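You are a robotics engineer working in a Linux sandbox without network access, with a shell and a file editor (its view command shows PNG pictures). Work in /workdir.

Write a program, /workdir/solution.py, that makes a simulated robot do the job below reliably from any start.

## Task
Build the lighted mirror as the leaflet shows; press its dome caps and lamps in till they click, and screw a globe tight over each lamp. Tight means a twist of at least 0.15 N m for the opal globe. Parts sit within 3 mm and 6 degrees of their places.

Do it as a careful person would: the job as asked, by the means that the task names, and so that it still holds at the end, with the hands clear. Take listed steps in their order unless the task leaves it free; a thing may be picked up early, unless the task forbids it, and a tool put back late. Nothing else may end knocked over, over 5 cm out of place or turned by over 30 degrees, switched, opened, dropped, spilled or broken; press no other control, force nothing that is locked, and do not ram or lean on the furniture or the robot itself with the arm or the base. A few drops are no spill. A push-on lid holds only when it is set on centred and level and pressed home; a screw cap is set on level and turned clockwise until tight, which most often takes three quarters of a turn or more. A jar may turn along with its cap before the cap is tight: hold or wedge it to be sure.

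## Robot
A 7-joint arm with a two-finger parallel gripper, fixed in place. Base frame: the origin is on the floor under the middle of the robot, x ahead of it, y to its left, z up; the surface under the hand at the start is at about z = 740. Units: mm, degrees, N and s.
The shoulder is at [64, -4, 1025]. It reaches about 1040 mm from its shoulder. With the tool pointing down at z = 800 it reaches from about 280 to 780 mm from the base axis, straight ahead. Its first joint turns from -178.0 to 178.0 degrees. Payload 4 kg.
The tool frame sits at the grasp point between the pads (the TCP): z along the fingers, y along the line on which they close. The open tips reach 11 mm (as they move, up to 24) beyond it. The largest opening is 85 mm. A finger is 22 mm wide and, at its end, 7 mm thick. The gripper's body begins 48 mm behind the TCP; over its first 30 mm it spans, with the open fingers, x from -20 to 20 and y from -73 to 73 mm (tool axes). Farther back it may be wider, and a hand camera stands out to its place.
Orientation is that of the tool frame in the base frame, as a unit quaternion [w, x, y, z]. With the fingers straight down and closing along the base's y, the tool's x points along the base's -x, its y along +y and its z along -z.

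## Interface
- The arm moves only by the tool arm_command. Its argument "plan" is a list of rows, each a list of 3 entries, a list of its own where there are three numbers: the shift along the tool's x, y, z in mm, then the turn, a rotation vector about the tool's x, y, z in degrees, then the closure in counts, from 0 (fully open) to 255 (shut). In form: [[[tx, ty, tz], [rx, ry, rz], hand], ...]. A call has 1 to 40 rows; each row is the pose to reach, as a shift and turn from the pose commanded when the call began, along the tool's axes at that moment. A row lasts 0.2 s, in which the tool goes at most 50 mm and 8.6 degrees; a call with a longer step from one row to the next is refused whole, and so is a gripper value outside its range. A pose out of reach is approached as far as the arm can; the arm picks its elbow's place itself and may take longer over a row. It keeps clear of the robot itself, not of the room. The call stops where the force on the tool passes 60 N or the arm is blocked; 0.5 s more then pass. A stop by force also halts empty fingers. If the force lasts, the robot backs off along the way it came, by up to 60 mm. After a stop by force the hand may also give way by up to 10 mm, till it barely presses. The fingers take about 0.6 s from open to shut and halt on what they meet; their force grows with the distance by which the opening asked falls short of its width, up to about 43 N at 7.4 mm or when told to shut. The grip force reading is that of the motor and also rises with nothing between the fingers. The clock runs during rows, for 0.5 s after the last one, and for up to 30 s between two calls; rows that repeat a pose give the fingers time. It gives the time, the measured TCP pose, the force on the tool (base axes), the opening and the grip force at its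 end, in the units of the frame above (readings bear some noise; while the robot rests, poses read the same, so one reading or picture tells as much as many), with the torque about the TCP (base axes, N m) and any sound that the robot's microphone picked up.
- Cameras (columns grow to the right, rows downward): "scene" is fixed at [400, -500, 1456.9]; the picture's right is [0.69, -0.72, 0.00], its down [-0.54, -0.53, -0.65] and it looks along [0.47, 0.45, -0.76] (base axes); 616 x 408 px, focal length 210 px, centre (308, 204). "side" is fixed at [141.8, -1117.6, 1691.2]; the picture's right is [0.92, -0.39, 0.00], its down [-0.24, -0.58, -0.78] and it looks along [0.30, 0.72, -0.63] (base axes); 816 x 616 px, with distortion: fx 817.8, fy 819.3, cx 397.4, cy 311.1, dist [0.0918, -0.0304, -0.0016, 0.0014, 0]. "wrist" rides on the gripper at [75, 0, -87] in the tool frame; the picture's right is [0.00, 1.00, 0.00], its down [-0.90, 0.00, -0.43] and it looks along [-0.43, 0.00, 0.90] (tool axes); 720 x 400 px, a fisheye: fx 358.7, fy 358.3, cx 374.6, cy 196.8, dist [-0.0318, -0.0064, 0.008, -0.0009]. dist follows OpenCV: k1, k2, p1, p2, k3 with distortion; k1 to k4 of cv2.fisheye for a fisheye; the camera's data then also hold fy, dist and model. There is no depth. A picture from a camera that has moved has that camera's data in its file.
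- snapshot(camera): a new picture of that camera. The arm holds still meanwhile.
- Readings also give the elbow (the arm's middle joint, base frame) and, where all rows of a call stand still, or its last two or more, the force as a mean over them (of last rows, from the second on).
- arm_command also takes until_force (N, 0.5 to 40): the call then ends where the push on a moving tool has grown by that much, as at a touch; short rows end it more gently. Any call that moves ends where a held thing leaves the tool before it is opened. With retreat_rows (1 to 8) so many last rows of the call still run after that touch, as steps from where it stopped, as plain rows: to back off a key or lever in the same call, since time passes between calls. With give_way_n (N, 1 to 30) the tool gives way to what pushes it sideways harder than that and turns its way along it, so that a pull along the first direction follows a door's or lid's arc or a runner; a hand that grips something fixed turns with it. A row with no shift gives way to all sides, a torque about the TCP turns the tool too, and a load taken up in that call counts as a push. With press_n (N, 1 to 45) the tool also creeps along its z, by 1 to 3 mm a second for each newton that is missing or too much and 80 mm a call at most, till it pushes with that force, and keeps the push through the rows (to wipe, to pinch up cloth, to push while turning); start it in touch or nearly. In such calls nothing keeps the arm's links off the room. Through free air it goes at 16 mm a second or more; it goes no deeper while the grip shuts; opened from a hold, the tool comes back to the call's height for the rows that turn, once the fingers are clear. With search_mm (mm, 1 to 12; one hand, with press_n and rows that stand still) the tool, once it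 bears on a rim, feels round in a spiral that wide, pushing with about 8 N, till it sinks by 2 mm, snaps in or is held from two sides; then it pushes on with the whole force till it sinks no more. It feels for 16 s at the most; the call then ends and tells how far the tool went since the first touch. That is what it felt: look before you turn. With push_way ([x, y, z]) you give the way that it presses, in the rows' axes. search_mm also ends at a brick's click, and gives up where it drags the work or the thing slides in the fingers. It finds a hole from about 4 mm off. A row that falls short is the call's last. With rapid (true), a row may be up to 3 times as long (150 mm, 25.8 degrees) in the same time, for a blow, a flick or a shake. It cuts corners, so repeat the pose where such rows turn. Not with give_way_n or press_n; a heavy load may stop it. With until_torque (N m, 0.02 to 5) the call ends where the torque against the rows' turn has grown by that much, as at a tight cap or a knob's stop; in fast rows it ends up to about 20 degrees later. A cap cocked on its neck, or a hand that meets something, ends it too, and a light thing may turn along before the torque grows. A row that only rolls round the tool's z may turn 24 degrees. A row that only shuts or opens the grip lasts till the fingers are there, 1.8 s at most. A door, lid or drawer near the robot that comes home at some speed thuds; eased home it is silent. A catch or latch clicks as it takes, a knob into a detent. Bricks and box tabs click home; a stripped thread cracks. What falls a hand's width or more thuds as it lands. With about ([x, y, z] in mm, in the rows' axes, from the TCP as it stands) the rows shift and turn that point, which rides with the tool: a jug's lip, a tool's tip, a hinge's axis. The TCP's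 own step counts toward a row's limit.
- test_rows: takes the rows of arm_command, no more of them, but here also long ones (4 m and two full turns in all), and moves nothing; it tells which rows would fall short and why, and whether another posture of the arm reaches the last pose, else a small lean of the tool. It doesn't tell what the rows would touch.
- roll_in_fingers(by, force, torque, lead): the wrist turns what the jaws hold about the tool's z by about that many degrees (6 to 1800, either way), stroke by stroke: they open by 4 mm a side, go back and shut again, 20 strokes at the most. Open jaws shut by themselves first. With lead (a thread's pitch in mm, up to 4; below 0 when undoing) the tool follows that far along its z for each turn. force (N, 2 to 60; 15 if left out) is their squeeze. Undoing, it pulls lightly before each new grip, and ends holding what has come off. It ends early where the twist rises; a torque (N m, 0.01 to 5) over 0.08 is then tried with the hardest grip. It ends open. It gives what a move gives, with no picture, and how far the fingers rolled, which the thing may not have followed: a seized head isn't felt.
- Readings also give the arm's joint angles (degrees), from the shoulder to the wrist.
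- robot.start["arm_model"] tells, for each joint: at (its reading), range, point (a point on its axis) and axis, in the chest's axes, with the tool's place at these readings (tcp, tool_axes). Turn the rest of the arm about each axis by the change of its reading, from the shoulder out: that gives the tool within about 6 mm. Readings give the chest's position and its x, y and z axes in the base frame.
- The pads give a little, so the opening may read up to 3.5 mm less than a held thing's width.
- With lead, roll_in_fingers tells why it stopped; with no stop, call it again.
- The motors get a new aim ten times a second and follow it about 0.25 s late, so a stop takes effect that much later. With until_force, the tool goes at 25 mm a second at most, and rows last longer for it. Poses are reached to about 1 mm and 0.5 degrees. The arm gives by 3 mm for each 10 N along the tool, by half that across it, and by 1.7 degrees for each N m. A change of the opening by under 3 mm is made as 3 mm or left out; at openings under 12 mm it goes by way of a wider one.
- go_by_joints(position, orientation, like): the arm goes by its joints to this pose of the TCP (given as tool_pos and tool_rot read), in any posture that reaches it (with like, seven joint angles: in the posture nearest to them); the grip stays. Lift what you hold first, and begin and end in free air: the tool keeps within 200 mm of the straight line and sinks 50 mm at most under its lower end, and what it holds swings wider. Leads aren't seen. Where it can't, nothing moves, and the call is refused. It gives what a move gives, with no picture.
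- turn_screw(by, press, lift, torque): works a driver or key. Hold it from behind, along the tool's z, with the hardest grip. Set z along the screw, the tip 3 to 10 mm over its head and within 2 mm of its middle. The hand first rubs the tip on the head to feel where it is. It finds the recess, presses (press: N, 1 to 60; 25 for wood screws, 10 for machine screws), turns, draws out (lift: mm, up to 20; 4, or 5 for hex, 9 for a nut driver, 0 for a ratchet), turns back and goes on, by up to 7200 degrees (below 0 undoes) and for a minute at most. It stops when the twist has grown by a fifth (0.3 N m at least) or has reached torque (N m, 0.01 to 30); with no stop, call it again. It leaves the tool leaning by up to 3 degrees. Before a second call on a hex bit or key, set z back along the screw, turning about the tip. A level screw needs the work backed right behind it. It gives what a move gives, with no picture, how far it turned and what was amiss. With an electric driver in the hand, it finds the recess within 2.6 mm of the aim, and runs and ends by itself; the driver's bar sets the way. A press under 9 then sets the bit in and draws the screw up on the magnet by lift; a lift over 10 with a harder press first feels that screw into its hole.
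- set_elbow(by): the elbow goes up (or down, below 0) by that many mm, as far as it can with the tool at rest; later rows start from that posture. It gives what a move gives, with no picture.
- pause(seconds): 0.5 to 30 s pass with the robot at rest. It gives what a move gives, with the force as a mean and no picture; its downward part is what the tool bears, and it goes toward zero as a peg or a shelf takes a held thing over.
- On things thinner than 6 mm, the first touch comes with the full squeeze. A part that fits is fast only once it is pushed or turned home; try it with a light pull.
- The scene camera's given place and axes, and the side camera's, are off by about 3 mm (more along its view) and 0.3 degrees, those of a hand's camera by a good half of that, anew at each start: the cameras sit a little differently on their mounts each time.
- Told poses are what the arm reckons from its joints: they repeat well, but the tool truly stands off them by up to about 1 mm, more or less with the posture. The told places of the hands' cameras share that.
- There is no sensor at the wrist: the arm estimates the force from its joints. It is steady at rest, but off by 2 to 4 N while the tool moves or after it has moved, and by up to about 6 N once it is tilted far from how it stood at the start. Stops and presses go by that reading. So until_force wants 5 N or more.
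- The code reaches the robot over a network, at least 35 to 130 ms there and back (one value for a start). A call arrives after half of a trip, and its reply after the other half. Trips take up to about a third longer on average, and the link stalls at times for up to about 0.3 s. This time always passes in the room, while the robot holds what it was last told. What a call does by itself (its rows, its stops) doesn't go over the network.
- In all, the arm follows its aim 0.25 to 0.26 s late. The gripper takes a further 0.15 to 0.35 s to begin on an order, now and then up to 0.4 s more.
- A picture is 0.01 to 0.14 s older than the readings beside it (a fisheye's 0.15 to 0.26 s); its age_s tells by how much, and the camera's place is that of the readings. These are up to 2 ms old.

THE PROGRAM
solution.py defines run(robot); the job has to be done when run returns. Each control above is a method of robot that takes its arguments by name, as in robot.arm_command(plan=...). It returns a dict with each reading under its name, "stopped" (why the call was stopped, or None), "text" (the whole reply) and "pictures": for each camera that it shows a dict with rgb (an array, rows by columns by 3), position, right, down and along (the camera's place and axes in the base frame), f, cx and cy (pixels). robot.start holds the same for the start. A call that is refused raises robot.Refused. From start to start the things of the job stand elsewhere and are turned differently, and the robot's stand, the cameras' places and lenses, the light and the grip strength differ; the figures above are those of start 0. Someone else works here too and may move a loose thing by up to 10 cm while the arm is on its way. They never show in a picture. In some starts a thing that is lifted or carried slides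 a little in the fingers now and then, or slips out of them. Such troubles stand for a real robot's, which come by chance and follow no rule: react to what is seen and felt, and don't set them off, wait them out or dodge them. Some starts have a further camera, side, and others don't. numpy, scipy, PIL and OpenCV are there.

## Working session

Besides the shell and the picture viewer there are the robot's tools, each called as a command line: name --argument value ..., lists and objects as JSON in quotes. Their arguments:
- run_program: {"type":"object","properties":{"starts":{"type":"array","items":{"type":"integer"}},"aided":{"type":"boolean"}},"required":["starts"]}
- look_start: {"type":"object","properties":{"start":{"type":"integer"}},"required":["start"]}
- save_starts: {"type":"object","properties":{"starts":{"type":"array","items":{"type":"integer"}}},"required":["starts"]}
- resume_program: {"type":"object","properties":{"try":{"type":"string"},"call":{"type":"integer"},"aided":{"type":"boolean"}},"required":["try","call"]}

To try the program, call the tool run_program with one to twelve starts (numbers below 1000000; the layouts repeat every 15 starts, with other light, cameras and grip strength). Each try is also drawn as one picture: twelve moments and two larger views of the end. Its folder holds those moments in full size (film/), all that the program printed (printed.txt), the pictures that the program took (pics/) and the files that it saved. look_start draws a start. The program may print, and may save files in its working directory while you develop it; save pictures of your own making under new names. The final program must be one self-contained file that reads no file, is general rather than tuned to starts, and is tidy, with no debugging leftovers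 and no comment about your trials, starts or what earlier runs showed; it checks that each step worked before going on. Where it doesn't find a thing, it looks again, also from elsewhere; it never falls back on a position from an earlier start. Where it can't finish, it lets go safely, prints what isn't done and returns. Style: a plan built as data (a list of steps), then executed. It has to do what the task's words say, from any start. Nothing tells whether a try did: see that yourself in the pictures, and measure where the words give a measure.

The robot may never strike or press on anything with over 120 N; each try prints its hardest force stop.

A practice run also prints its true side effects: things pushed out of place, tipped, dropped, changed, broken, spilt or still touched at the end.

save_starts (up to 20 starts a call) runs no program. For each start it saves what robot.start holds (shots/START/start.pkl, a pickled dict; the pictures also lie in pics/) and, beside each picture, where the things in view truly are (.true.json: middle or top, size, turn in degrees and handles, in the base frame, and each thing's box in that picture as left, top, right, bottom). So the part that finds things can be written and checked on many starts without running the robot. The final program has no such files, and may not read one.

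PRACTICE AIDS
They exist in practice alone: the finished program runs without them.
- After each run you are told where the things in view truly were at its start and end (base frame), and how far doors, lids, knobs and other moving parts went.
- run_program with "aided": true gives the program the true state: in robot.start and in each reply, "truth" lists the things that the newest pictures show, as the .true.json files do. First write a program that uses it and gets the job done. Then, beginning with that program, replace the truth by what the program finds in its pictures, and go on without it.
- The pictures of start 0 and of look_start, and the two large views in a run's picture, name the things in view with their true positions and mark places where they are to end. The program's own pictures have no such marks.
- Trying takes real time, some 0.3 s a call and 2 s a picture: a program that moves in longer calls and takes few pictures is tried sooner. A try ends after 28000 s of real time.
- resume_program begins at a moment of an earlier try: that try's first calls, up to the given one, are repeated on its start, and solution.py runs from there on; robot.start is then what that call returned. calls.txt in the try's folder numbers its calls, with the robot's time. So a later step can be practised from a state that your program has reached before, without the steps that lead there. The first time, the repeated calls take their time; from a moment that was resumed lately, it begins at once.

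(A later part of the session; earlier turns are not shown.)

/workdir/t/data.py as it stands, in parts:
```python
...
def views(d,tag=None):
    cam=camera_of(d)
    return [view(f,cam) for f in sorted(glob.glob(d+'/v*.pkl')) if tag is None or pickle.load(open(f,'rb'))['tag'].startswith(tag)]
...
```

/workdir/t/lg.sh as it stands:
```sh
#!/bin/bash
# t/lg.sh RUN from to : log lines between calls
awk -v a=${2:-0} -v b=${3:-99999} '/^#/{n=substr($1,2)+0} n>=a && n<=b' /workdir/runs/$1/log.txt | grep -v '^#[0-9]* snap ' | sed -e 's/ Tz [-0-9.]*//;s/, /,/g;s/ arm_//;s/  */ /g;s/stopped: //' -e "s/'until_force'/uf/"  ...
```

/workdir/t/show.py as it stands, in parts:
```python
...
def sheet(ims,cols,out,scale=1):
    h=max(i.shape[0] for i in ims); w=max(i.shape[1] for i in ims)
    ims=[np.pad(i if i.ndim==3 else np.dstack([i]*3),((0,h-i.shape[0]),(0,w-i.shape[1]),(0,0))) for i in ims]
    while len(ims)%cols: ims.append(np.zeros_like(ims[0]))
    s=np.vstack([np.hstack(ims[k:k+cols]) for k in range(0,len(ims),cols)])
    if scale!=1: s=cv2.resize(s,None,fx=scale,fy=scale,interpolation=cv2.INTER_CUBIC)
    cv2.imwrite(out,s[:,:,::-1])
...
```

```bash
cd /workdir; sed -n 20,50p /tmp/top.txt | cut -c1-120; for s in 0 3 6 8 9 12; do grep '^#' runs/013_start$s/log.txt | grep -v '^#[0-9]* snap' | tail -1 | cut -c1-50; done; t/lg.sh 013_start0 54 | cut -c1-170
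```

```text
 3322 agent     20   0  663976 242732  60956 R  33.0   5.9   0:17.15 python3.13
 3303 agent     20   0  652980 231460  60648 S  27.4   5.7   0:18.85 python3.13
top - 01:03:57 up  1:48,  0 users,  load average: 2.67, 1.06, 0.63
 3343 agent     20   0  630832 209608  60936 S  48.7   5.1   0:19.03 python3.13
 3346 agent     20   0  657448 236516  61236 S  39.1   5.8   0:18.14 python3.13
 3322 agent     20   0  663976 242872  61080 S   8.4   6.0   0:18.83 python3.13
top - 01:04:17 up  1:49,  0 users,  load average: 1.91, 0.99, 0.61
top - 01:04:37 up  1:49,  0 users,  load average: 2.25, 1.13, 0.66
 3303 agent     20   0  654004 232352  61064 S  43.5   5.7   0:27.88 python3.13
 3326 agent     20   0  641988 221784  61500 R  35.1   5.4   0:25.97 python3.13
 3318 agent     20   0  657908 237876  61668 R  32.6   5.8   0:25.77 python3.13
 3322 agent     20   0  665000 243788  61516 S  27.5   6.0   0:24.56 python3.13
 3343 agent     20   0  631856 210488  61352 R   8.9   5.2   0:21.05 python3.13
top - 01:04:57 up  1:49,  0 users,  load average: 1.81, 1.10, 0.67
 3343 agent     20   0  631856 210512  61352 S  26.5   5.2   0:26.35 python3.13
 3326 agent     20   0  641988 221808  61500 R  23.4   5.4   0:30.65 python3.13
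 3318 agent     20   0  657908 237888  61668 S  12.1   5.8   0:28.20 python3.13
 3303 agent     20   0  654004 232372  61064 S  11.4   5.7   0:30.17 python3.13
 3322 agent     20   0  665000 243800  61516 S  11.4   6.0   0:26.85 python3.13
top - 01:05:17 up  1:50,  0 users,  load average: 1.63, 1.11, 0.68
top - 01:05:37 up  1:50,  0 users,  load average: 1.41, 1.09, 0.68
 3343 agent     20   0  631856 210528  61352 R  17.6   5.2   0:30.17 python3.13
 3322 agent     20   0  665000 243820  61516 R   7.3   6.0   0:28.58 python3.13
 3303 agent     20   0  654004 232384  61064 R   7.0   5.7   0:31.80 python3.13
top - 01:05:57 up  1:50,  0 users,  load average: 1.34, 1.10, 0.69
 3318 agent     20   0  657908 237904  61668 S  27.6   5.8   0:34.62 python3.13
 3326 agent     20   0  641988 221832  61500 S  23.6   5.4   0:36.12 python3.13
 3303 agent     20   0  654004 232384  61064 S  23.5   5.7   0:36.50 python3.13
 3322 agent     20   0  665000 243820  61516 S  17.5   6.0   0:32.09 python3.13
 3343 agent     20   0  631856 210528  61352 S   6.6   5.2   0:31.49 python3.13
top - 01:06:17 up  1:51,  0 users,  load average: 1.56, 1.16, 0.72
#131 arm_ 5  t 299.7 r449 [699.0, -219.7, 844.0] F
#149 arm_ 5  t 344.2 r496 [722.1, -30.7, 839.2] F 
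#162 arm_ 5  t 370.1 r489 [673.4, -177.0, 845.3] F
#35 arm_ 5  t 72.5 r117 [556.9, 45.8, 831.4] F [0.
#147 arm_ 6  t 336.3 r489 [564.1, -231.7, 829.8] F
#108 arm_ 6  t 240.3 r366 [557.7, -239.7, 828.0] F
#54 5 t 114.9 r198 [697.1,-45.2,835.0] F [2.1,-0.4,1.2] w 24.3 j [-8,56,-9,57,8,68,-1]
=== STEP press_in capsule lamp call 54
#55 9 t 121.0 r209 [428.2,-112.2,829.9] F [1.2,1.7,0.2] w 85.1 j [-24,29,-9,116,7,36,6]
#57 7 t 123.2 r212 [440.6,67.3,829.7] F [1.4,0.3,0.4] w 85.1 j [5,29,-7,115,6,36,-20]
= inspected capsule lamp [-165.5 77.3 7.3] tilt 90.8 like 0.83 dTRUE [ 0.9 -1.2 0.3] tilt 90 yaw 151.0
= grasp 3.09 at [-162.4 75.6 25. ] head -29 pitch 0 open 32 hold [-3.5 -0. 17.68] alpha 90.8 skew 0.0 roll 0.3 False
#59 6 t 126.3 r217 [455.2,-28.8,803.7] F [0.5,2.8,2.0] w 32.9 j [-6,33,-2,115,2,33,-27]
= refine capsule lamp [-166. 77.7 7.3] tilt 90.8 like 0.97 dTRUE [ 0.4 -0.8 0.3] tilt 90 yaw 151.0 moved [-0.5 0.4 0. ]
#61 3 t 127.8 r219 [455.0,-28.4,794.3] F [1.2,0.6,0.3] w 32.9 j [-6,34,-2,115,2,31,-27]
#62 12 {uf: 7.0} t 130.8 r222 [454.5,-28.5,764.3] F [1.6,-0.7,2.4] w 32.9 j [-5,38,-2,116,2,26,-27]
= lowered -0.7 [ 0.1 -0. ]
#63 1 t 132.0 r223 [454.7,-28.5,764.4] F [1.8,-0.3,2.4] w 14.1 j [-5,38,-2,116,2,26,-27]
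#64 5 t 133.7 r225 [454.8,-28.2,809.6] F [-0.3,1.0,1.0] w 14.1 j [-6,32,-2,114,2,33,-27]
= truth-hold in tool axes [ 0.2 -0.1 0.6] tilt 90 (mine 90.8) yaw -119.0 (mine -43.6)
= refine capsule lamp [-166. 78.1 52.6] tilt 90.8 like 0.96 dTRUE [ 0.4 -0.3 0.6] tilt 90 yaw -119.0 moved [-0.3 0.2 0. ]
= held hold [-3.92 -0. 16.99] alpha 90.8 skew -0.0 roll 0.8
= rest 3.56 at [-200.1 -235. 24.3] head -119 pitch 0
#66 15 t 144.2 r246 [416.3,-339.3,794.4] F [3.1,0.3,0.2] w 13.7 j [-29,43,22,97,-21,43,-59]
#67 16 {uf: 7.0} t 147.3 r250 [417.1,-339.1,764.3] F [1.9,-0.5,2.5] w 13.7 j [-30,46,21,98,-22,40,-58] stopped in row 12: TOUCH
= lowered -0.0 [0.6 0.2]
#68 3 t 148.6 r251 [417.1,-339.1,764.3] F [1.8,-0.5,2.4] w 13.7 j [-30,46,21,98,-22,40,-58]
#69 1 t 149.8 r252 [417.2,-339.3,764.6] F [0.5,0.6,2.3] w 27.9 j [-30,46,21,97,-22,41,-58]
#70 6 t 151.6 r254 [417.0,-339.6,815.1] F [1.9,0.7,0.0] w 27.9 j [-28,41,24,96,-20,47,-60]
#71 13 t 155.0 r257 [346.0,-387.5,829.9] F [3.9,0.0,1.7] w 84.7 j [-52,38,2,97,-2,46,12]
#73 7 t 157.2 r260 [468.9,-256.0,829.6] F [2.8,1.1,1.9] w 84.7 j [-30,38,3,96,-3,46,-9]
= inspected capsule lamp [-198. -232.9 7.3] tilt 91.0 like 1.00 dTRUE [-1.3 -1.2 0.3] tilt 90 yaw 150.0
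= grasp 2.86 at [-204.1 -243.7 24.2] head 60 pitch 52 open 32 hold [-5.83 -0. 20.16] alpha -38.5 skew -0.0 roll 0.5 True
#75 18 t 162.8 r266 [412.3,-347.8,804.4] F [-0.1,1.0,1.7] w 31.9 j [-88,74,-48,68,1,76,118]
= refine capsule lamp [-198.5 -232.7 7.3] tilt 91.0 like 0.97 dTRUE [-1.9 -1.1 0.3] tilt 90 yaw 150.0 moved [-0.5 0.1 0. ]
#77 3 t 164.3 r268 [412.5,-348.0,794.2] F [-0.4,1.8,2.1] w 31.9 j [-88,75,-47,68,1,76,118]
#78 12 {uf: 7.0} t 167.3 r271 [411.6,-348.4,764.3] F [-0.2,1.0,2.0] w 31.9 j [-88,78,-46,67,2,74,120]
= lowered 0.1 [-0.4 -0.5]
#79 1 t 168.7 r272 [411.6,-348.3,764.3] F [-0.2,0.8,2.0] w 14.1 j [-88,78,-46,67,2,74,120]
#80 5 t 170.3 r274 [412.5,-348.3,809.3] F [-0.1,1.2,2.2] w 14.1 j [-88,73,-48,68,0,77,118]
= truth-hold in tool axes [-0.1 0.3 0.5] tilt 90 (mine 91.0) yaw -36.0 (mine -146.4)
= refine capsule lamp [-197.7 -232.8 52.3] tilt 91.0 like 0.94 dTRUE [-1.1 -1.2 0.3] tilt 90 yaw -36.0 moved [-0.1 -0.2 -0. ]
= held hold [-5.64 -0. 20.52] alpha -38.5 skew -0.0 roll 0.5
#82 15 t 174.5 r280 [698.9,-202.0,820.1] F [1.3,1.0,-1.0] w 14.1 j [-2,62,-2,59,45,67,69]
= truth-hold in tool axes [0.5 1.3 0.3] tilt 1 (mine 0.1) yaw 89.0 (mine 89.8)
= frame fit 0.83 [1.07 0.28 1.2 ] [-0.11 0.18 -0.4 ] dTRUE [ -0.8 0.4 -15.8] tilt 0 yaw -90.0
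#84 3 t 175.9 r283 [699.1,-202.0,812.9] F [1.7,0.4,1.2] w 14.1 j [-2,63,-2,59,45,66,69]
= present (82,-114) at [ 82.5 -96.8 56.7] head 89 pitch -38
#85 13 {uf: 7.0} t 179.2 r287 [700.2,-201.5,798.0] F [0.3,2.6,3.7] w 14.1 j [-2,64,-2,58,45,66,68]
= lowered 1.3 [0.4 0.6]
#86 18 {uf: 26} t 183.4 r294 [700.2,-201.5,796.2] F [-1.0,2.3,2.7] w 14.1 j [-1,65,-1,58,45,66,66] heard: snap stopped in row 18: TOUCH
= lowered 1.5 [0.4 0.6]
#87 1 t 184.9 r296 [700.0,-201.5,796.0] F [1.3,0.2,-0.6] w 23.2 j [-1,65,-1,58,45,66,66]
#88 5 t 186.6 r298 [700.6,-200.8,840.6] F [0.4,0.3,-0.6] w 23.2 j [-1,61,-1,58,44,69,69]
=== STEP screw_on opal globe call 88
#89 15 t 192.5 r303 [531.4,267.5,831.4] F [0.9,1.9,0.2] w 85.1 j [44,34,14,116,16,1,-31]
#91 7 t 194.7 r306 [588.0,96.0,838.9] F [0.7,2.1,-1.3] w 85.1 j [-2,34,-12,117,30,0,-17]
= inspected opal globe [ -9.5 301.1 32.5] tilt 0.0 like 1.00 dTRUE [-1.4 -1.3 1.5] tilt 0 yaw -90.0
= grasp 0.23 at [ -9.5 301.1 41.4] head -59 pitch 0 open 61 hold [-0. 0. 8.86] alpha -0.0 skew 0.0 roll 60.0 True
#93 14 t 199.3 r313 [611.4,197.6,831.3] F [1.1,-1.4,0.7] w 61.2 j [20,49,1,72,0,59,-79]
= refine opal globe [ -9.2 302. 32.5] tilt 0.0 like 1.00 dTRUE [-1.1 -0.5 1.5] tilt 0 yaw -90.0 moved [0.3 0.9 0. ]
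#95 3 t 200.8 r316 [611.8,197.8,811.3] F [1.1,1.8,-0.7] w 61.2 j [20,50,1,73,-1,57,-79]
#96 12 {uf: 7.0} t 203.8 r319 [612.1,197.5,781.1] F [1.6,-1.1,2.8] w 61.2 j [20,53,1,74,-1,53,-79]
= lowered -0.3 [ 0.2 -0. ]
#97 1 t 205.7 r321 [612.2,197.5,781.3] F [0.8,0.5,3.5] w 42.4 j [20,53,1,74,-1,53,-79]
#98 5 t 207.3 r325 [612.2,197.5,826.2] F [0.8,1.3,-0.5] w 42.4 j [19,49,0,72,1,58,-80]
= truth-hold in tool axes [ 0.2 -1. 0.1] tilt 0 (mine 0.2) yaw -90.0 (mine -0.1)
= refine opal globe [ -9.1 302.4 77.6] tilt 0.2 like 0.89 dTRUE [-1.1 -0.1 1.6] tilt 0 yaw -90.0 moved [-0.1 0.2 -0. ]
= held hold [-0.52 0. 8.6 ] alpha -0.0 skew 0.0 roll 60.0
#100 28 t 213.8 r336 [699.4,-218.8,844.7] F [3.3,1.7,1.3] w 42.4 j [-29,66,-37,40,33,81,111]
= truth-hold in tool axes [1.1 0.8 0.6] tilt 0 (mine 0.2) yaw 75.0 (mine 164.5)
= frame fit 0.87 [-0.35 -0.67 0.65] [-0.08 -0.04 0.25] dTRUE [ -1.1 -0.2 -16.4] tilt 0 yaw -90.0
#102 3 t 215.2 r339 [699.0,-218.6,836.9] F [1.2,1.9,-0.2] w 42.4 j [-29,66,-37,41,34,80,111]
= present (82,-114) at [ 81.9 -113.7 60. ] head 105 pitch 0
#103 16 {uf: 7.0} t 218.9 r345 [699.4,-220.1,805.1] F [2.8,1.3,1.8] w 42.4 j [-30,68,-36,43,34,76,110] stopped in row 15: TOUCH
= lowered -1.9 [ 0.1 -0.8]
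#104 22 {'until_torque': 0.3} t 223.9 r356 [699.1,-219.5,804.1] F [-2.3,2.8,3.5] w 42.4 j [-20,64,-4,45,3,72,-55]
#105 10 {'until_torque': 0.3} t 226.6 r362 [699.4,-219.6,803.7] F [-0.4,3.3,3.5] w 42.4 j [-16,63,10,45,-9,72,-122]
= twist 233
#106 1 t 228.2 r364 [699.4,-219.6,803.7] F [0.6,1.3,1.2] w 51.7 j [-16,63,10,45,-9,72,-122]
#107 3 t 229.4 r365 [698.8,-220.1,803.7] F [0.1,1.6,1.2] w 51.7 j [-16,63,10,46,-9,71,-122]
#108 15 t 234.6 r369 [699.7,-220.2,803.8] F [0.7,0.3,1.6] w 51.7 j [-32,70,-45,44,43,78,119]
#109 1 t 236.4 r372 [699.8,-220.1,804.1] F [0.1,0.5,4.2] w 42.8 j [-32,70,-45,44,43,78,119]
#110 22 {'until_torque': 0.3} t 244.6 r388 [699.0,-219.3,803.0] F [-1.9,1.2,6.7] w 42.8 j [-24,65,-15,43,15,74,-48]
#111 11 {'until_torque': 0.3} t 247.4 r393 [699.7,-219.3,802.7] F [0.9,2.7,5.8] w 42.8 j [-19,64,-1,44,0,72,-123]
= twist 242
#112 1 t 249.1 r396 [699.6,-219.2,802.6] F [2.1,1.0,2.3] w 52.1 j [-19,64,-1,44,0,72,-123]
#113 3 t 250.3 r397 [699.8,-220.3,802.3] F [3.1,1.9,1.5] w 52.1 j [-19,64,-1,44,0,72,-123]
#114 15 t 255.5 r401 [700.2,-220.4,802.4] F [4.4,-0.4,1.4] w 52.1 j [-32,71,-47,43,45,79,123]
#115 1 t 257.2 r403 [699.8,-220.8,802.8] F [1.6,-1.8,1.3] w 42.4 j [-32,71,-47,42,45,79,123]
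#116 22 {'until_torque': 0.3} t 263.1 r411 [698.4,-218.7,801.6] F [-1.4,0.6,4.7] w 42.4 j [-25,65,-18,44,17,73,-42]
#117 12 {'until_torque': 0.3} t 266.9 r417 [700.1,-219.2,801.2] F [1.4,0.2,2.9] w 42.4 j [-20,64,-2,44,2,72,-124]
= twist 246
#118 1 t 268.1 r418 [700.0,-219.0,800.0] F [1.5,0.5,-0.4] w 52.1 j [-20,64,-2,44,2,72,-124]
#119 3 t 269.4 r419 [700.0,-219.0,800.2] F [1.5,0.6,-0.5] w 52.1 j [-20,64,-2,44,2,72,-124]
#120 15 t 274.6 r422 [699.8,-219.7,800.5] F [2.7,1.2,1.2] w 52.1 j [-33,72,-52,43,50,80,122]
#121 1 t 276.5 r424 [699.3,-220.4,800.8] F [0.7,0.3,1.7] w 42.4 j [-33,72,-52,43,50,80,122]
#122 21 {'until_torque': 0.3} t 281.4 r431 [698.7,-219.6,799.9] F [-2.4,-0.8,2.6] w 42.4 j [-27,66,-26,44,25,74,-42]
#123 12 {'until_torque': 0.3} t 284.4 r435 [699.1,-219.6,799.4] F [0.3,0.3,3.4] w 42.4 j [-22,64,-9,45,9,71,-125]
= twist 247
#124 1 t 285.5 r436 [698.6,-219.1,797.8] F [2.4,0.5,1.2] w 52.1 j [-22,64,-9,45,9,71,-125]
#125 3 t 286.7 r437 [698.6,-219.1,799.6] F [1.4,-0.1,1.3] w 52.1 j [-22,64,-9,45,9,71,-125]
#126 15 t 292.0 r441 [699.0,-220.1,798.9] F [1.2,0.1,0.7] w 52.1 j [-34,73,-56,44,54,81,123]
#127 1 t 293.7 r442 [699.4,-219.8,799.4] F [1.8,-0.9,0.9] w 42.8 j [-34,73,-56,44,54,81,123]
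#128 22 {'until_torque': 0.3} t 295.9 r445 [699.1,-219.3,798.9] F [2.0,1.2,0.7] w 42.8 j [-32,71,-48,44,46,79,78] stopped in row 7: the torque grew by the amount asked; t
= twist 45
#129 6 {'until_torque': 0.3} t 296.8 r446 [699.2,-219.0,798.7] F [2.4,-0.1,1.8] w 42.4 j [-32,71,-47,44,45,78,76] stopped in row 2: the torque grew by the amount asked; t
= twist 3
#130 1 t 298.1 r448 [699.2,-219.0,798.7] F [2.6,-0.5,1.2] w 52.4 j [-32,71,-47,44,45,78,76]
#131 5 t 299.7 r449 [699.0,-219.7,844.0] F [0.7,0.3,1.0] w 52.1 j [-31,68,-47,40,44,83,78]
```

```bash
cd /workdir; echo ---8; W=170 t/lg.sh 013_start8 21; echo ---6;  W=170 t/lg.sh 013_start6 74 95; echo ---12; W=170 t/lg.sh 013_start12 70 80
```

```text
---8
= frame fit 0.84 [-0.17 -0.79 0.47] [-0.16 0.14 0.12] dTRUE [ -0.2 0.2 -16.5] tilt 0 yaw -90.0
= pane fit 0.75 [-0.2 0.23 1.1 ] [-0.37 0.49 0.26] dTRUE [-0.2 0.2 -9.9] tilt 0 yaw -90.0
= table [599.8 45.2 740. ] [('dome cap',4,4),('capsule lamp',6,6),('opal globe',6,6)] [] mount [ 73.56 -0.95 -86.09] weak []
#22 13 t 51.0 r86 [558.8,45.0,854.7] F [0.9,0.3,1.1] w 85.1 j [25,40,32,92,-24,55,-75]
= frame fit 0.98 [0.64 0.28 1.12] [0.1 0.02 0.04] dTRUE [ 0.5 0.5 -15.9] tilt 0 yaw -90.0
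#24 9 t 53.5 r90 [555.3,-224.6,845.1] F [1.4,0.2,0.4] w 85.1 j [-8,45,30,82,-24,59,-47]
= pane fit 0.86 [ 0.63 -0.05 -0.24] [ 0.27 -0.65 -0.01] dTRUE [ 0.4 0.2 -10.1] tilt 0 yaw -90.0
#26 3 t 54.8 r92 [554.8,-224.0,812.9] F [0.9,0.1,0.3] w 66.0 j [-8,48,30,84,-26,55,-45]
#27 12 {uf: 7.0} t 57.7 r95 [555.5,-224.2,785.3] F [0.6,-0.3,0.2] w 66.0 j [-8,50,28,85,-28,52,-44]
= lowered 0.4 [ 0.1 -0.2]
#28 1 t 59.4 r97 [555.6,-224.3,785.6] F [0.2,1.0,3.3] w 49.2 j [-8,50,29,85,-28,52,-44]
#29 6 t 61.1 r100 [555.7,-223.9,815.7] F [0.4,1.4,-1.3] w 49.2 j [-8,48,30,84,-26,55,-46]
#30 13 t 64.4 r103 [558.9,45.3,821.4] F [-0.1,0.1,-2.3] w 49.2 j [24,43,30,94,-26,51,-72]
= truth-hold in tool axes [-0.3 -1.1 1.5] tilt 0 (mine 0.2) yaw -90.0 (mine 0.5)
= pane fit 0.87 [2.29 0.27 3.24] [2.58 0.07 0.05] dTRUE [ 1.3 0. -6.2] tilt 0 yaw -90.0
#32 4 t 65.9 r107 [557.3,46.2,807.9] F [1.1,1.1,-1.4] w 49.2 j [26,44,31,95,-25,48,-75]
#33 16 {uf: 7.0} t 69.3 r112 [557.7,46.4,791.5] F [1.6,1.1,1.2] w 49.2 j [25,46,30,95,-26,47,-74] stopped in row 15: TOUCH
= lowered 3.7 [0.6 0.2]
#34 7 {uf: 7.0} t 71.0 r115 [557.8,46.3,791.4] F [2.0,0.9,1.1] w 49.2 j [25,46,30,95,-26,47,-74] stopped in row 6: TOUCH
= lowered 3.6 [0.7 0.1]
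!!! TROUBLE the pane does not go onto the pins
#35 5 t 72.5 r117 [556.9,45.8,831.4] F [0.4,0.5,-1.2] w 49.2 j [27,42,32,94,-24,52,-76]
Traceback (most recent call last):
 File "solution.py",line 1844,in run
 try: _run(robot)
 ~~~~^^^^^^^
 File "solution.py",line 1747,in run
 if not builder.carry_out(action,kind):
 ~~~~~~~~~~~~~~~~~^^^^^^^^^^^^^^
 File "solution.py",line 1796,in g
 r=f(*a,**k)
 File "solution.py",line 1731,in carry_out
 self.recover()
 ~~~~~~~~~~~~^^
 File "solution.py",line 1710,in recover
 self.put_down(to_use=True)
 ~~~~~~~~~~~~~^^^^^^^^^^^^^
 File "solution.py",line 1532,in put_down
 place = self.planner.resting_place(self.hold,to_use,arm.aim[:3,3])
 File "solution.py",line 1796,in g
 r=f(*a,**k)
 File "solution.py",line 1351,in resting_place
 pitch = hold.best_rest(math.degrees(math.asin(self.arm.aim[2,0])))[1]
 ~~~~~~~~~~~~~~^^^^^^^^^^^^^^^^^^^^^^^^^^^^^^^^^^^^^^^^^^^^^
 File "solution.py",line 1200,in best_rest
 for number,tilt in enumerate(self.kind.rests):
 ^^^^^^^^^^^^^^^
AttributeError: 'NoneType' object has no attribute 'rests'

---6
#74 21 t 163.5 r245 [416.6,-338.3,795.8] F [3.5,4.2,-2.3] w 14.0 j [-96,62,-45,99,-9,36,105]
#75 16 {uf: 7.0} t 166.9 r249 [416.6,-339.5,766.5] F [2.9,2.6,-1.0] w 14.0 j [-96,65,-44,99,-8,34,107] stopped in row 14: TOUCH
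= lowered 0.8 [ 0.4 -1. ]
#76 3 t 168.1 r250 [416.7,-339.2,766.5] F [3.3,3.3,-1.6] w 14.0 j [-96,65,-44,99,-8,34,107]
#77 1 t 169.3 r251 [416.7,-339.2,766.5] F [3.0,3.2,-2.0] w 28.4 j [-96,65,-44,99,-8,34,107]
#78 6 t 171.1 r252 [416.7,-338.6,816.6] F [0.4,4.7,-3.7] w 28.4 j [-97,59,-46,99,-9,38,104]
#79 23 t 176.9 r256 [450.1,389.3,1024.5] F [0.1,0.9,-2.0] w 85.3 j [38,28,-12,75,7,68,-5]
#81 12 t 180.1 r260 [447.8,16.8,1025.0] F [0.7,0.3,-0.9] w 85.3 j [7,5,5,106,-1,58,2]
#83 12 t 183.2 r263 [414.9,-358.0,1026.1] F [0.9,0.9,-1.1] w 85.3 j [-25,22,30,86,-13,65,12]
#85 6 t 185.2 r266 [568.1,-320.4,1028.8] F [2.8,1.6,-1.0] w 85.3 j [-17,25,23,85,-15,48,12]
#87 11 t 188.1 r270 [581.5,4.4,1028.3] F [0.3,0.3,-2.1] w 85.3 j [9,14,11,100,-4,42,4]
#89 11 t 191.0 r273 [604.9,329.4,1027.9] F [2.3,1.5,-2.9] w 85.3 j [31,29,1,76,-1,50,1]
#91 6 t 192.9 r276 [725.4,292.2,1011.7] F [4.0,4.9,-4.9] w 85.3 j [24,34,2,78,-3,27,2]
#93 10 t 195.7 r279 [697.7,-5.0,1011.0] F [3.2,3.0,-3.7] w 85.3 j [2,24,5,97,-7,19,6]
#95 10 t 198.4 r283 [689.0,-301.8,1011.0] F [4.9,2.1,-3.1] w 85.3 j [-20,31,8,85,-12,25,10]
---12
#70 6 t 158.5 r261 [560.7,-230.7,829.7] F [0.3,0.9,0.1] w 28.4 j [-30,46,-10,81,11,55,76]
#71 14 t 162.1 r263 [581.9,-138.1,838.8] F [-0.1,1.3,0.5] w 85.1 j [-9,43,11,83,-9,55,-3]
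#73 7 t 164.3 r266 [507.6,-302.2,838.5] F [-1.0,2.3,0.7] w 85.1 j [-28,43,10,83,-8,55,16]
= inspected capsule lamp [ -36. -273.9 15.4] tilt 91.1 like 1.00 dTRUE [ 0.4 -1.6 0.4] tilt 90 yaw 151.0
= grasp 2.28 at [ -42.2 -284.7 32.2] head 60 pitch 52 open 32 hold [-5.82 -0. 20.16] alpha -38.6 skew 0.0 roll 2.1 True
#75 16 t 169.5 r272 [558.4,-239.4,812.5] F [-1.7,3.8,2.2] w 32.8 j [-68,68,-38,73,-16,63,117]
= refine capsule lamp [ -37.1 -273.9 15.4] tilt 91.1 like 0.98 dTRUE [-0.6 -1.7 0.4] tilt 90 yaw 151.0 moved [-1. -0.1 0. ]
#77 3 t 171.0 r275 [557.3,-239.0,802.9] F [-1.2,4.0,1.7] w 32.8 j [-68,69,-38,73,-16,62,117]
#78 12 {uf: 7.0} t 174.0 r277 [558.0,-239.9,778.6] F [-1.1,2.8,1.3] w 32.8 j [-68,72,-38,72,-15,62,118] stopped in row 12: TOUCH
= lowered 6.4 [ 0.8 -0.4]
!!! TROUBLE the fingers met something beside the capsule lamp
#79 1 t 175.2 r279 [557.9,-239.9,778.5] F [-1.3,2.7,0.6] w 40.7 j [-68,72,-38,72,-15,62,118]
#80 6 t 177.1 r280 [557.8,-240.2,828.2] F [-1.7,2.5,0.9] w 40.7 j [-69,67,-39,73,-16,64,116]
```

```bash
cd /workdir && W=170 t/lg.sh 013_start9 54 | grep -v '^#1[01][0-9] 1[0-9] t' | head -90; grep -h 'truth-hold' runs/013_start{3,6,9,12}/log.txt | cut -c27-
```

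```text
#54 5 t 119.1 r204 [678.6,105.5,834.3] F [-1.9,0.6,0.9] w 24.8 j [12,54,5,60,-5,66,8]
=== STEP press_in capsule lamp call 54
#55 7 t 124.4 r211 [555.1,261.0,816.6] F [-5.5,2.7,1.1] w 85.2 j [16,38,-11,114,-6,0,20]
#57 7 t 126.5 r215 [446.3,404.9,816.3] F [-2.7,1.9,-0.3] w 85.2 j [57,38,11,114,-21,0,8]
= inspected capsule lamp [-56.3 319.7 15.2] tilt 90.6 like 0.79 dTRUE [-1.7 0.3 0.2] tilt 90 yaw -89.0
= grasp 3.50 at [-53.8 319.8 33. ] head 2 pitch 0 open 32 hold [-2.5 0. 17.76] alpha -90.6 skew 0.0 roll -9.5 False
#59 9 t 130.4 r221 [547.3,365.8,813.0] F [-0.8,1.5,1.6] w 32.0 j [49,55,26,67,-24,64,-20]
= refine capsule lamp [-56.3 319.7 15.2] tilt 90.6 like 0.91 dTRUE [-1.7 0.3 0.2] tilt 90 yaw -89.0 moved [-0. -0. 0.]
#61 3 t 131.8 r223 [547.6,366.2,802.7] F [-1.4,1.0,0.2] w 32.0 j [50,56,28,68,-26,63,-18]
#62 12 {uf: 7.0} t 134.7 r226 [547.3,366.3,772.7] F [-1.6,2.1,0.2] w 32.0 j [49,58,26,69,-26,59,-18]
= lowered -0.3 [-0.5 -0.1]
#63 1 t 135.9 r227 [547.3,366.3,772.7] F [-1.9,2.0,0.4] w 14.0 j [49,58,26,69,-26,59,-18]
#64 5 t 137.5 r229 [547.4,366.3,818.0] F [-1.2,2.1,0.3] w 14.0 j [49,54,27,67,-25,64,-19]
= truth-hold in tool axes [ 0.6 0.3 -0.4] tilt 90 (mine 90.4) yaw -90.0 (mine -89.8)
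= refine capsule lamp [-56.6 319.7 60.6] tilt 90.4 like 0.87 dTRUE [-2. 0.2 -0.4] tilt 90 yaw -90.0 moved [-0.4 -0. -0. ]
= held hold [-2.38 -0. 17.43] alpha -90.6 skew 0.0 roll -12.1
= rest 3.57 at [ -35.1 -275. 32.4] head 30 pitch 0
#66 21 t 149.2 r254 [561.3,-229.3,802.9] F [-1.9,1.3,-0.5] w 13.6 j [-14,48,18,82,-16,53,66]
#67 16 {uf: 7.0} t 151.4 r257 [562.1,-229.2,780.1] F [-2.8,0.3,1.6] w 13.6 j [-15,50,17,83,-16,50,67] stopped in row 8: TOUCH
= lowered 7.7 [-0.1 -0.6]
#68 3 t 152.5 r258 [562.2,-229.2,780.1] F [-2.9,0.4,1.4] w 13.6 j [-15,50,17,83,-16,50,67]
#69 1 t 153.7 r259 [562.0,-229.1,780.5] F [-2.8,0.3,0.7] w 28.4 j [-15,50,17,83,-16,50,67]
#70 6 t 155.5 r261 [562.0,-229.0,830.6] F [-3.5,1.7,-0.9] w 28.4 j [-14,46,18,81,-14,56,66]
#71 10 t 158.2 r262 [580.0,-139.7,834.9] F [-2.3,1.1,-0.1] w 84.8 j [3,46,32,85,-27,57,11]
#73 7 t 160.3 r265 [504.5,-303.1,835.3] F [-2.2,0.5,2.2] w 84.8 j [-16,46,32,85,-27,57,30]
= inspected capsule lamp [ -21.5 -274.9 18.1] tilt 119.4 like 1.00 dTRUE [1.8 3.5 3.1] tilt 90 yaw -57.0
= grasp 3.20 at [ -29. -277.6 35. ] head 19 pitch 14 open 32 hold [ 3.32 -0. 18.37] alpha -104.4 skew -0.0 roll -33.5 False
#75 9 t 164.2 r271 [568.0,-231.2,815.4] F [-1.6,1.5,1.7] w 32.0 j [-25,42,9,94,-29,39,73]
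= refine capsule lamp [ -21.8 -275.4 18.1] tilt 119.4 like 0.61 dTRUE [1.6 2.9 3.1] tilt 90 yaw -57.0 moved [-0.2 -0.5 0. ]
#77 3 t 165.6 r273 [568.0,-231.5,804.8] F [-1.8,1.1,1.4] w 32.0 j [-26,43,8,94,-29,37,73]
#78 12 {uf: 7.0} t 168.5 r276 [568.3,-231.5,775.5] F [-3.4,-0.1,2.1] w 32.0 j [-27,46,7,95,-30,34,75]
= lowered 0.5 [0.3 0.2]
#79 1 t 169.7 r277 [568.2,-231.5,775.5] F [-3.4,0.0,1.6] w 14.0 j [-27,46,7,95,-30,34,75]
#80 5 t 171.2 r279 [567.6,-231.1,819.9] F [-2.6,1.5,-1.4] w 14.0 j [-25,42,10,93,-30,40,73]
= truth-hold in tool axes [-2.5 0.1 2.4] tilt 88 (mine 119.6) yaw -71.0 (mine 72.5)
= refine capsule lamp [ -20. -274. 64.] tilt 119.6 like 0.71 dTRUE [3.3 1.3 4. ] tilt 88 yaw -71.0 moved [2.5 0.9 1.5]
= held hold [ 5.76 -0. 18.08] alpha -104.4 skew -0.0 roll 82.0
= rest 3.98 at [ -2.8 -281.3 34.1] head -119 pitch -14
#82 21 t 184.7 r303 [594.5,-234.9,804.3] F [-1.8,1.0,-0.1] w 14.0 j [-11,56,40,76,-51,68,-57]
#83 16 {uf: 7.0} t 187.5 r307 [594.5,-234.7,779.9] F [-1.8,1.7,0.9] w 14.0 j [-11,58,40,77,-53,67,-55] stopped in row 11: TOUCH
= lowered 5.8 [0. 0.4]
#84 3 t 188.6 r309 [594.2,-235.4,779.7] F [-1.6,1.3,0.6] w 14.0 j [-11,58,40,77,-53,67,-55]
#85 1 t 189.8 r310 [594.2,-235.3,779.7] F [-1.4,1.4,0.5] w 28.8 j [-11,58,40,77,-53,67,-55]
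#86 6 t 191.6 r312 [594.0,-235.6,830.0] F [-2.0,0.3,0.1] w 28.8 j [-11,54,42,75,-50,71,-58]
#87 16 t 195.5 r315 [505.8,-295.1,814.8] F [-4.4,3.0,2.8] w 85.2 j [-51,38,-19,118,-52,-6,68]
#89 7 t 197.6 r318 [578.4,-129.9,814.3] F [-2.1,2.4,1.4] w 85.2 j [-21,37,-15,118,-75,-16,66]
= inspected capsule lamp [ 4.8 -278.9 15.1] tilt 90.0 like 1.00 dTRUE [1.1 1.3 0.1] tilt 90 yaw 147.0
= grasp 1.37 at [ 13.8 -264.5 32.2] head -122 pitch 52 open 32 hold [-3.3 0. 23.9] alpha -37.5 skew 0.0 roll -53.2 True
#91 18 t 203.0 r326 [611.2,-217.7,812.4] F [0.5,2.7,1.1] w 31.6 j [-2,74,-2,44,-136,-96,49]
= refine capsule lamp [ 5.2 -278.9 15.1] tilt 90.0 like 0.98 dTRUE [1.5 1.2 0.1] tilt 90 yaw 147.0 moved [ 0.3 -0.1 0. ]
#93 3 t 204.3 r329 [611.9,-218.5,801.9] F [0.9,0.8,1.2] w 31.6 j [-2,75,-2,43,-135,-95,49]
#94 12 {uf: 7.0} t 207.3 r331 [611.3,-218.3,772.2] F [0.0,0.1,1.7] w 31.6 j [-1,77,-1,42,-137,-93,48]
= lowered -0.0 [-0.3 0.2]
#95 1 t 208.7 r333 [611.2,-218.3,772.2] F [-0.1,0.2,1.7] w 14.0 j [-1,77,-1,42,-137,-93,48]
#96 5 t 210.2 r336 [611.2,-218.8,817.0] F [0.4,-1.4,0.8] w 14.0 j [-2,73,-1,44,-136,-96,50]
= truth-hold in tool axes [ 0.8 -0.1 0.9] tilt 90 (mine 89.9) yaw 147.0 (mine 147.7)
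= refine capsule lamp [ 4.7 -279.3 59.9] tilt 89.9 like 0.96 dTRUE [ 1. 1.8 -0.1] tilt 90 yaw 147.0 moved [-0. -0.1 -0. ]
= held hold [-3.18 0. 23.94] alpha -37.5 skew 0.0 roll -49.5
#98 26 t 216.3 r345 [648.4,-113.3,821.7] F [-0.7,3.0,-0.2] w 14.0 j [-24,66,-61,83,-92,-86,175] out of reach,approached as far as the arm can: row 24 (row 24: joint 7 at 
#99 12 t 217.1 r347 [648.2,-114.2,822.5] F [-1.2,1.9,1.6] w 14.0 j [-25,67,-62,83,-91,-87,175] out of reach,approached as far as the arm can: row 1 (row 1: joint 7 at its
!!! TROUBLE the arm fell short of a pose
#100 5 t 217.8 r348 [648.3,-115.6,827.3] F [-1.9,3.1,0.2] w 14.0 j [-25,66,-62,83,-92,-87,176] out of reach,approached as far as the arm can: row 1 (row 1: joint 7 at its
!!! TROUBLE the arm fell short of a pose
#101 5 t 218.6 r349 [647.3,-116.0,832.1] F [-1.3,2.7,1.5] w 14.0 j [-26,66,-64,84,-90,-88,175] out of reach,approached as far as the arm can: row 1 (row 1: joint 7 at its
!!! TROUBLE the arm fell short of a pose
#102 5 t 219.3 r351 [648.0,-117.5,837.6] F [-1.5,3.7,1.3] w 14.0 j [-26,66,-64,83,-91,-88,175] out of reach,approached as far as the arm can: row 1 (row 1: joint 7 at its
!!! TROUBLE the arm fell short of a pose
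#104 go_b 0 t 242.9 r372 [423.8,496.8,1022.3] F [-2.3,0.4,0.1] w 85.2 j [62,37,18,60,-12,75,8]
#110 6 t 250.9 r384 [580.9,-211.0,1024.7] F [-2.5,1.8,0.4] w 85.2 j [12,24,49,94,-29,48,24]
#116 6 t 258.5 r395 [711.0,405.6,1007.8] F [-4.9,1.1,0.8] w 85.2 j [44,41,25,69,-30,34,20]
#120 10 t 263.9 r401 [701.2,-193.2,1008.5] F [-4.5,2.2,-0.1] w 85.2 j [3,30,31,92,-39,26,32]
= frame fit 0.60 [-0.14 0.25 0.32] [ 0.37 0.38 -0.18] dTRUE [ -0.1 1.2 -16.7] tilt 0 yaw -90.0
= table [599.9 46.2 740. ] [('dome cap',3,3),('capsule lamp',6,6),('opal globe',6,6)] [] mount [ 76.06 0.5 -91.5 ] weak [('capsule lamp',array([-154.9, 22.6, 9.5]),0.61)]
#122 21 t 288.4 r434 [383.2,443.8,828.4] F [-2.1,2.1,0.2] w 85.2 j [68,46,26,82,-23,57,8]
#124 7 t 290.4 r437 [510.1,315.9,829.1] F [-2.8,1.5,1.2] w 85.2 j [49,46,26,82,-22,57,26]
= inspected capsule lamp [-140.2 345.4 7.4] tilt 91.2 like 0.82 dTRUE [-0.2 -0.9 0.4] tilt 90 yaw 95.0
= grasp 4.55 at [-143.3 346.2 24. ] head 5 pitch 0 open 49 hold [ 3. 1.16 16.61] alpha 180.0 skew 88.8 roll 87.8 False
#126 10 t 294.7 r442 [456.9,392.5,804.5] F [-3.4,2.2,0.7] w 50.4 j [63,51,35,82,-32,57,-16]
= refine capsule lamp [-140.7 344.7 7.4] tilt 91.2 like 0.95 dTRUE [-0.7 -1.6 0.4] tilt 90 yaw 95.0 moved [-0.5 -0.7 0. ]
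#128 3 t 296.0 r444 [456.7,392.2,793.7] F [-0.5,0.6,-1.9] w 50.4 j [63,52,34,82,-32,56,-15]
#129 12 {uf: 7.0} t 298.9 r446 [457.2,392.2,763.9] F [-3.1,0.6,0.1] w 50.4 j [62,54,33,83,-33,53,-14]
= lowered -0.1 [ 0. -0.]
#130 1 t 300.6 r447 [457.2,392.2,763.9] F [-3.0,0.6,0.2] w 32.0 j [62,54,33,83,-33,53,-14]
#131 5 t 302.2 r449 [457.5,392.1,809.1] F [0.3,1.1,0.5] w 32.0 j [64,51,35,81,-32,58,-16]
= truth-hold in tool axes [ 0.5 0.2 -0.4] tilt 89 (mine 91.1) yaw 95.0 (mine -22.6)
= refine capsule lamp [-140.4 344.4 52.6] tilt 91.1 like 0.87 dTRUE [-0.5 -0.9 -0.4] tilt 89 yaw 95.0 moved [ 0. -0.1 -0. ]
= held hold [ 2.9 1.28 16.49] alpha 180.0 skew 88.8 roll -89.3
= rest 3.57 at [ -42.6 -272. 31.9] head -29 pitch 0
#133 22 t 313.8 r468 [557.1,-225.8,801.8] F [-1.2,0.4,1.0] w 32.0 j [-2,51,40,85,-37,57,23]
#134 16 {uf: 7.0} t 316.1 r471 [556.9,-225.1,779.7] F [-2.5,0.6,2.3] w 32.0 j [-3,53,39,86,-38,55,23] stopped in row 9: TOUCH
[-0.3  0.9  0.8] tilt 0 (mine 0.0) yaw -85.0 (mine 4.6)
[ 0.8  0.4 -0.1] tilt 0 (mine 0.1) yaw 123.0 (mine 0.2)
[ 0.7  0.5 -0.3] tilt 0 (mine 0.1) yaw 173.0 (mine 49.6)
[-1.4 -0.6 -0.3] tilt 90 (mine 90.0) yaw 29.0 (mine 28.2)
[0.2 0.4 0.2] tilt 90 (mine 90.8) yaw 153.0 (mine 152.8)
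[1.2 0.  1.3] tilt 90 (mine 89.5) yaw -61.0 (mine -63.4)
[-1.6 -0.2  1. ] tilt 0 (mine 0.1) yaw 92.0 (mine 94.5)
[-0.3  0.4  0.5] tilt 0 (mine 0.2) yaw -90.0 (mine -0.1)
[ 0.7  1.  -0.1] tilt 0 (mine 0.2) yaw -145.0 (mine -55.5)
[-0.8 -1.   1. ] tilt 0 (mine 0.3) yaw -92.0 (mine -1.9)
[ 0.6  0.1 -0.3] tilt 0 (mine 0.2) yaw 148.0 (mine 0.0)
[ 0.1 -0.4 -0.5] tilt 0 (mine 0.2) yaw 146.0 (mine -1.7)
[ 0.2 -1.6  0. ] tilt 90 (mine 90.3) yaw 89.0 (mine -130.0)
[ 0.6  0.9 -0.8] tilt 1 (mine 0.1) yaw 88.0 (mine 88.1)
[ 1.  -0.4  1.4] tilt 90 (mine 90.5) yaw 120.0 (mine 119.8)
[-0.7 -0.   1.6] tilt 1 (mine 0.0) yaw -91.0 (mine -91.8)
[ 1.1 -1.2  0.1] tilt 0 (mine 0.2) yaw -90.0 (mine 0.0)
[ 1.7 -0.4  0.8] tilt 0 (mine 0.3) yaw 118.0 (mine -151.5)
[-0.1 -1.3  0.2] tilt 0 (mine 0.2) yaw -89.0 (mine -0.2)
[ 1.  -0.7 -0.1] tilt 1 (mine 0.3) yaw 170.0 (mine -0.3)
[0.9 0.5 0.1] tilt 1 (mine 0.2) yaw -56.0 (mine 134.4)
[ 0.6  0.3 -0.4] tilt 90 (mine 90.4) yaw -90.0 (mine -89.8)
[-2.5  0.1  2.4] tilt 88 (mine 119.6) yaw -71.0 (mine 72.5)
[ 0.8 -0.1  0.9] tilt 90 (mine 89.9) yaw 147.0 (mine 147.7)
[ 0.5  0.2 -0.4] tilt 89 (mine 91.1) yaw 95.0 (mine -22.6)
[-0.6 -0.6  0.8] tilt 0 (mine 0.3) yaw -90.0 (mine 0.2)
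[ 0.2 -0.4  0.2] tilt 0 (mine 0.1) yaw 144.0 (mine 0.3)
[ 0.9 -0.2 -0.2] tilt 0 (mine 0.5) yaw 159.0 (mine 15.2)
[ 0.2 -0.4  0.3] tilt 90 (mine 91.5) yaw -177.0 (mine -31.5)
```

```bash
cd /workdir && W=230 t/lg.sh 013_start6 57 74; python3 - <<'P'
from t.data import *
vs=views('runs/013_start12'); 
print([(v.name[-8:],v.tag) for v in vs][12:24])
a=[v for v in vs if v.name.endswith(('0072.pkl','0074.pkl','0076.pkl','0086.pkl'))]
sheet([v.rgb for v in a],2,'v/a.png')
P
```

```text
#58 7 t 125.4 r191 [580.7,306.5,830.5] F [0.4,-0.2,-0.6] w 85.3 j [32,51,4,67,-4,62,11]
= inspected capsule lamp [-72.6 446.9 7.2] tilt 90.4 like 0.87 dTRUE [-0.6 -1. 0.2] tilt 90 yaw 7.0
= grasp 2.25 at [-83.7 445. 25.9] head 9 pitch 44 open 24 hold [-5.22 0. 21.22] alpha -45.4 skew 0.0 roll -0.5 True
#60 10 t 129.3 r197 [525.6,386.9,805.7] F [2.7,4.7,-1.6] w 24.5 j [84,55,44,110,-14,-5,-42]
= refine capsule lamp [-72.8 447.4 7.2] tilt 90.4 like 0.96 dTRUE [-0.7 -0.5 0.2] tilt 90 yaw 7.0 moved [-0.2 0.5 0. ]
#62 3 t 130.6 r199 [525.3,386.8,795.5] F [1.3,2.7,-3.8] w 24.5 j [83,56,43,110,-14,-6,-42]
#63 12 {uf: 7.0} t 133.6 r202 [525.6,386.5,765.8] F [3.7,4.6,-2.7] w 24.5 j [82,60,42,110,-15,-9,-43]
= lowered -0.1 [ 0.5 -0.4]
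#64 1 t 134.9 r203 [525.6,386.5,765.8] F [3.8,4.6,-2.8] w 14.0 j [82,60,42,110,-15,-9,-43]
#65 5 t 136.4 r204 [525.3,386.8,810.4] F [3.8,3.1,-1.2] w 14.0 j [84,54,44,110,-14,-4,-41]
= truth-hold in tool axes [ 0.2 -1.6 0. ] tilt 90 (mine 90.3) yaw 89.0 (mine -130.0)
= refine capsule lamp [-72.9 447.1 51.8] tilt 90.3 like 0.91 dTRUE [-0.9 -1.8 -0.2] tilt 90 yaw 89.0 moved [0. 0. 0.]
= held hold [-5.4 0. 20.81] alpha -45.4 skew 0.0 roll 0.8
#67 22 t 141.8 r213 [672.9,-159.4,816.6] F [0.6,-2.4,-1.0] w 14.0 j [14,63,20,64,31,64,67]
= truth-hold in tool axes [ 0.6 0.9 -0.8] tilt 1 (mine 0.1) yaw 88.0 (mine 88.1)
= frame fit 0.80 [0.84 1.45 0.39] [-0.02 0.03 -0.26] dTRUE [ 0.7 0.4 -16.6] tilt 0 yaw -92.0
#69 3 t 143.2 r216 [674.1,-157.9,810.2] F [1.3,-3.9,-3.1] w 14.0 j [15,64,20,64,31,63,66]
= present (82,-114) at [ 82.5 -95.4 54.2] head 89 pitch -45
#70 13 {uf: 7.0} t 146.6 r221 [674.3,-158.2,795.7] F [0.3,-0.5,-2.3] w 14.0 j [15,66,20,64,31,63,65] stopped in row 13: TOUCH
= lowered 1.5 [-0.3 -0.4]
#71 18 {uf: 26} t 150.6 r227 [674.8,-158.2,793.8] F [-0.7,-1.8,1.7] w 14.0 j [15,66,20,63,31,63,64] stopped in row 17: TOUCH
= lowered -1.9 [ 0.2 -0.3]
#72 20 {uf: 38} t 155.2 r235 [674.8,-156.5,791.1] F [-10.8,5.0,31.9] w 14.0 j [15,67,20,63,31,64,64]
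= lowered -2.7 [0.2 1.4]
!!! TROUBLE the capsule lamp did not click
#73 5 t 156.8 r237 [674.3,-157.6,809.7] F [2.5,-2.7,-2.5] w 14.0 j [14,64,20,64,31,64,66]
= rest 3.86 at [-169.3 -285.2 25.7] head 32 pitch 44
#74 21 t 163.5 r245 [416.6,-338.3,795.8] F [3.5,4.2,-2.3] w 14.0 j [-96,62,-45,99,-9,36,105]
[('0031.pkl', 'survey'), ('0036.pkl', 'survey'), ('0038.pkl', 'part cap 422 -209 746'), ('0040.pkl', 'part cap 422 -209 746'), ('0042.pkl', 'hover'), ('0047.pkl', 'held'), ('0049.pkl', 'held'), ('0056.pkl', 'part lamp 447 304 748'), ('0058.pkl', 'part lamp 447 304 748'), ('0060.pkl', 'hover'), ('0065.pkl', 'held'), ('0072.pkl', 'part lamp 562 -228 755')]
```

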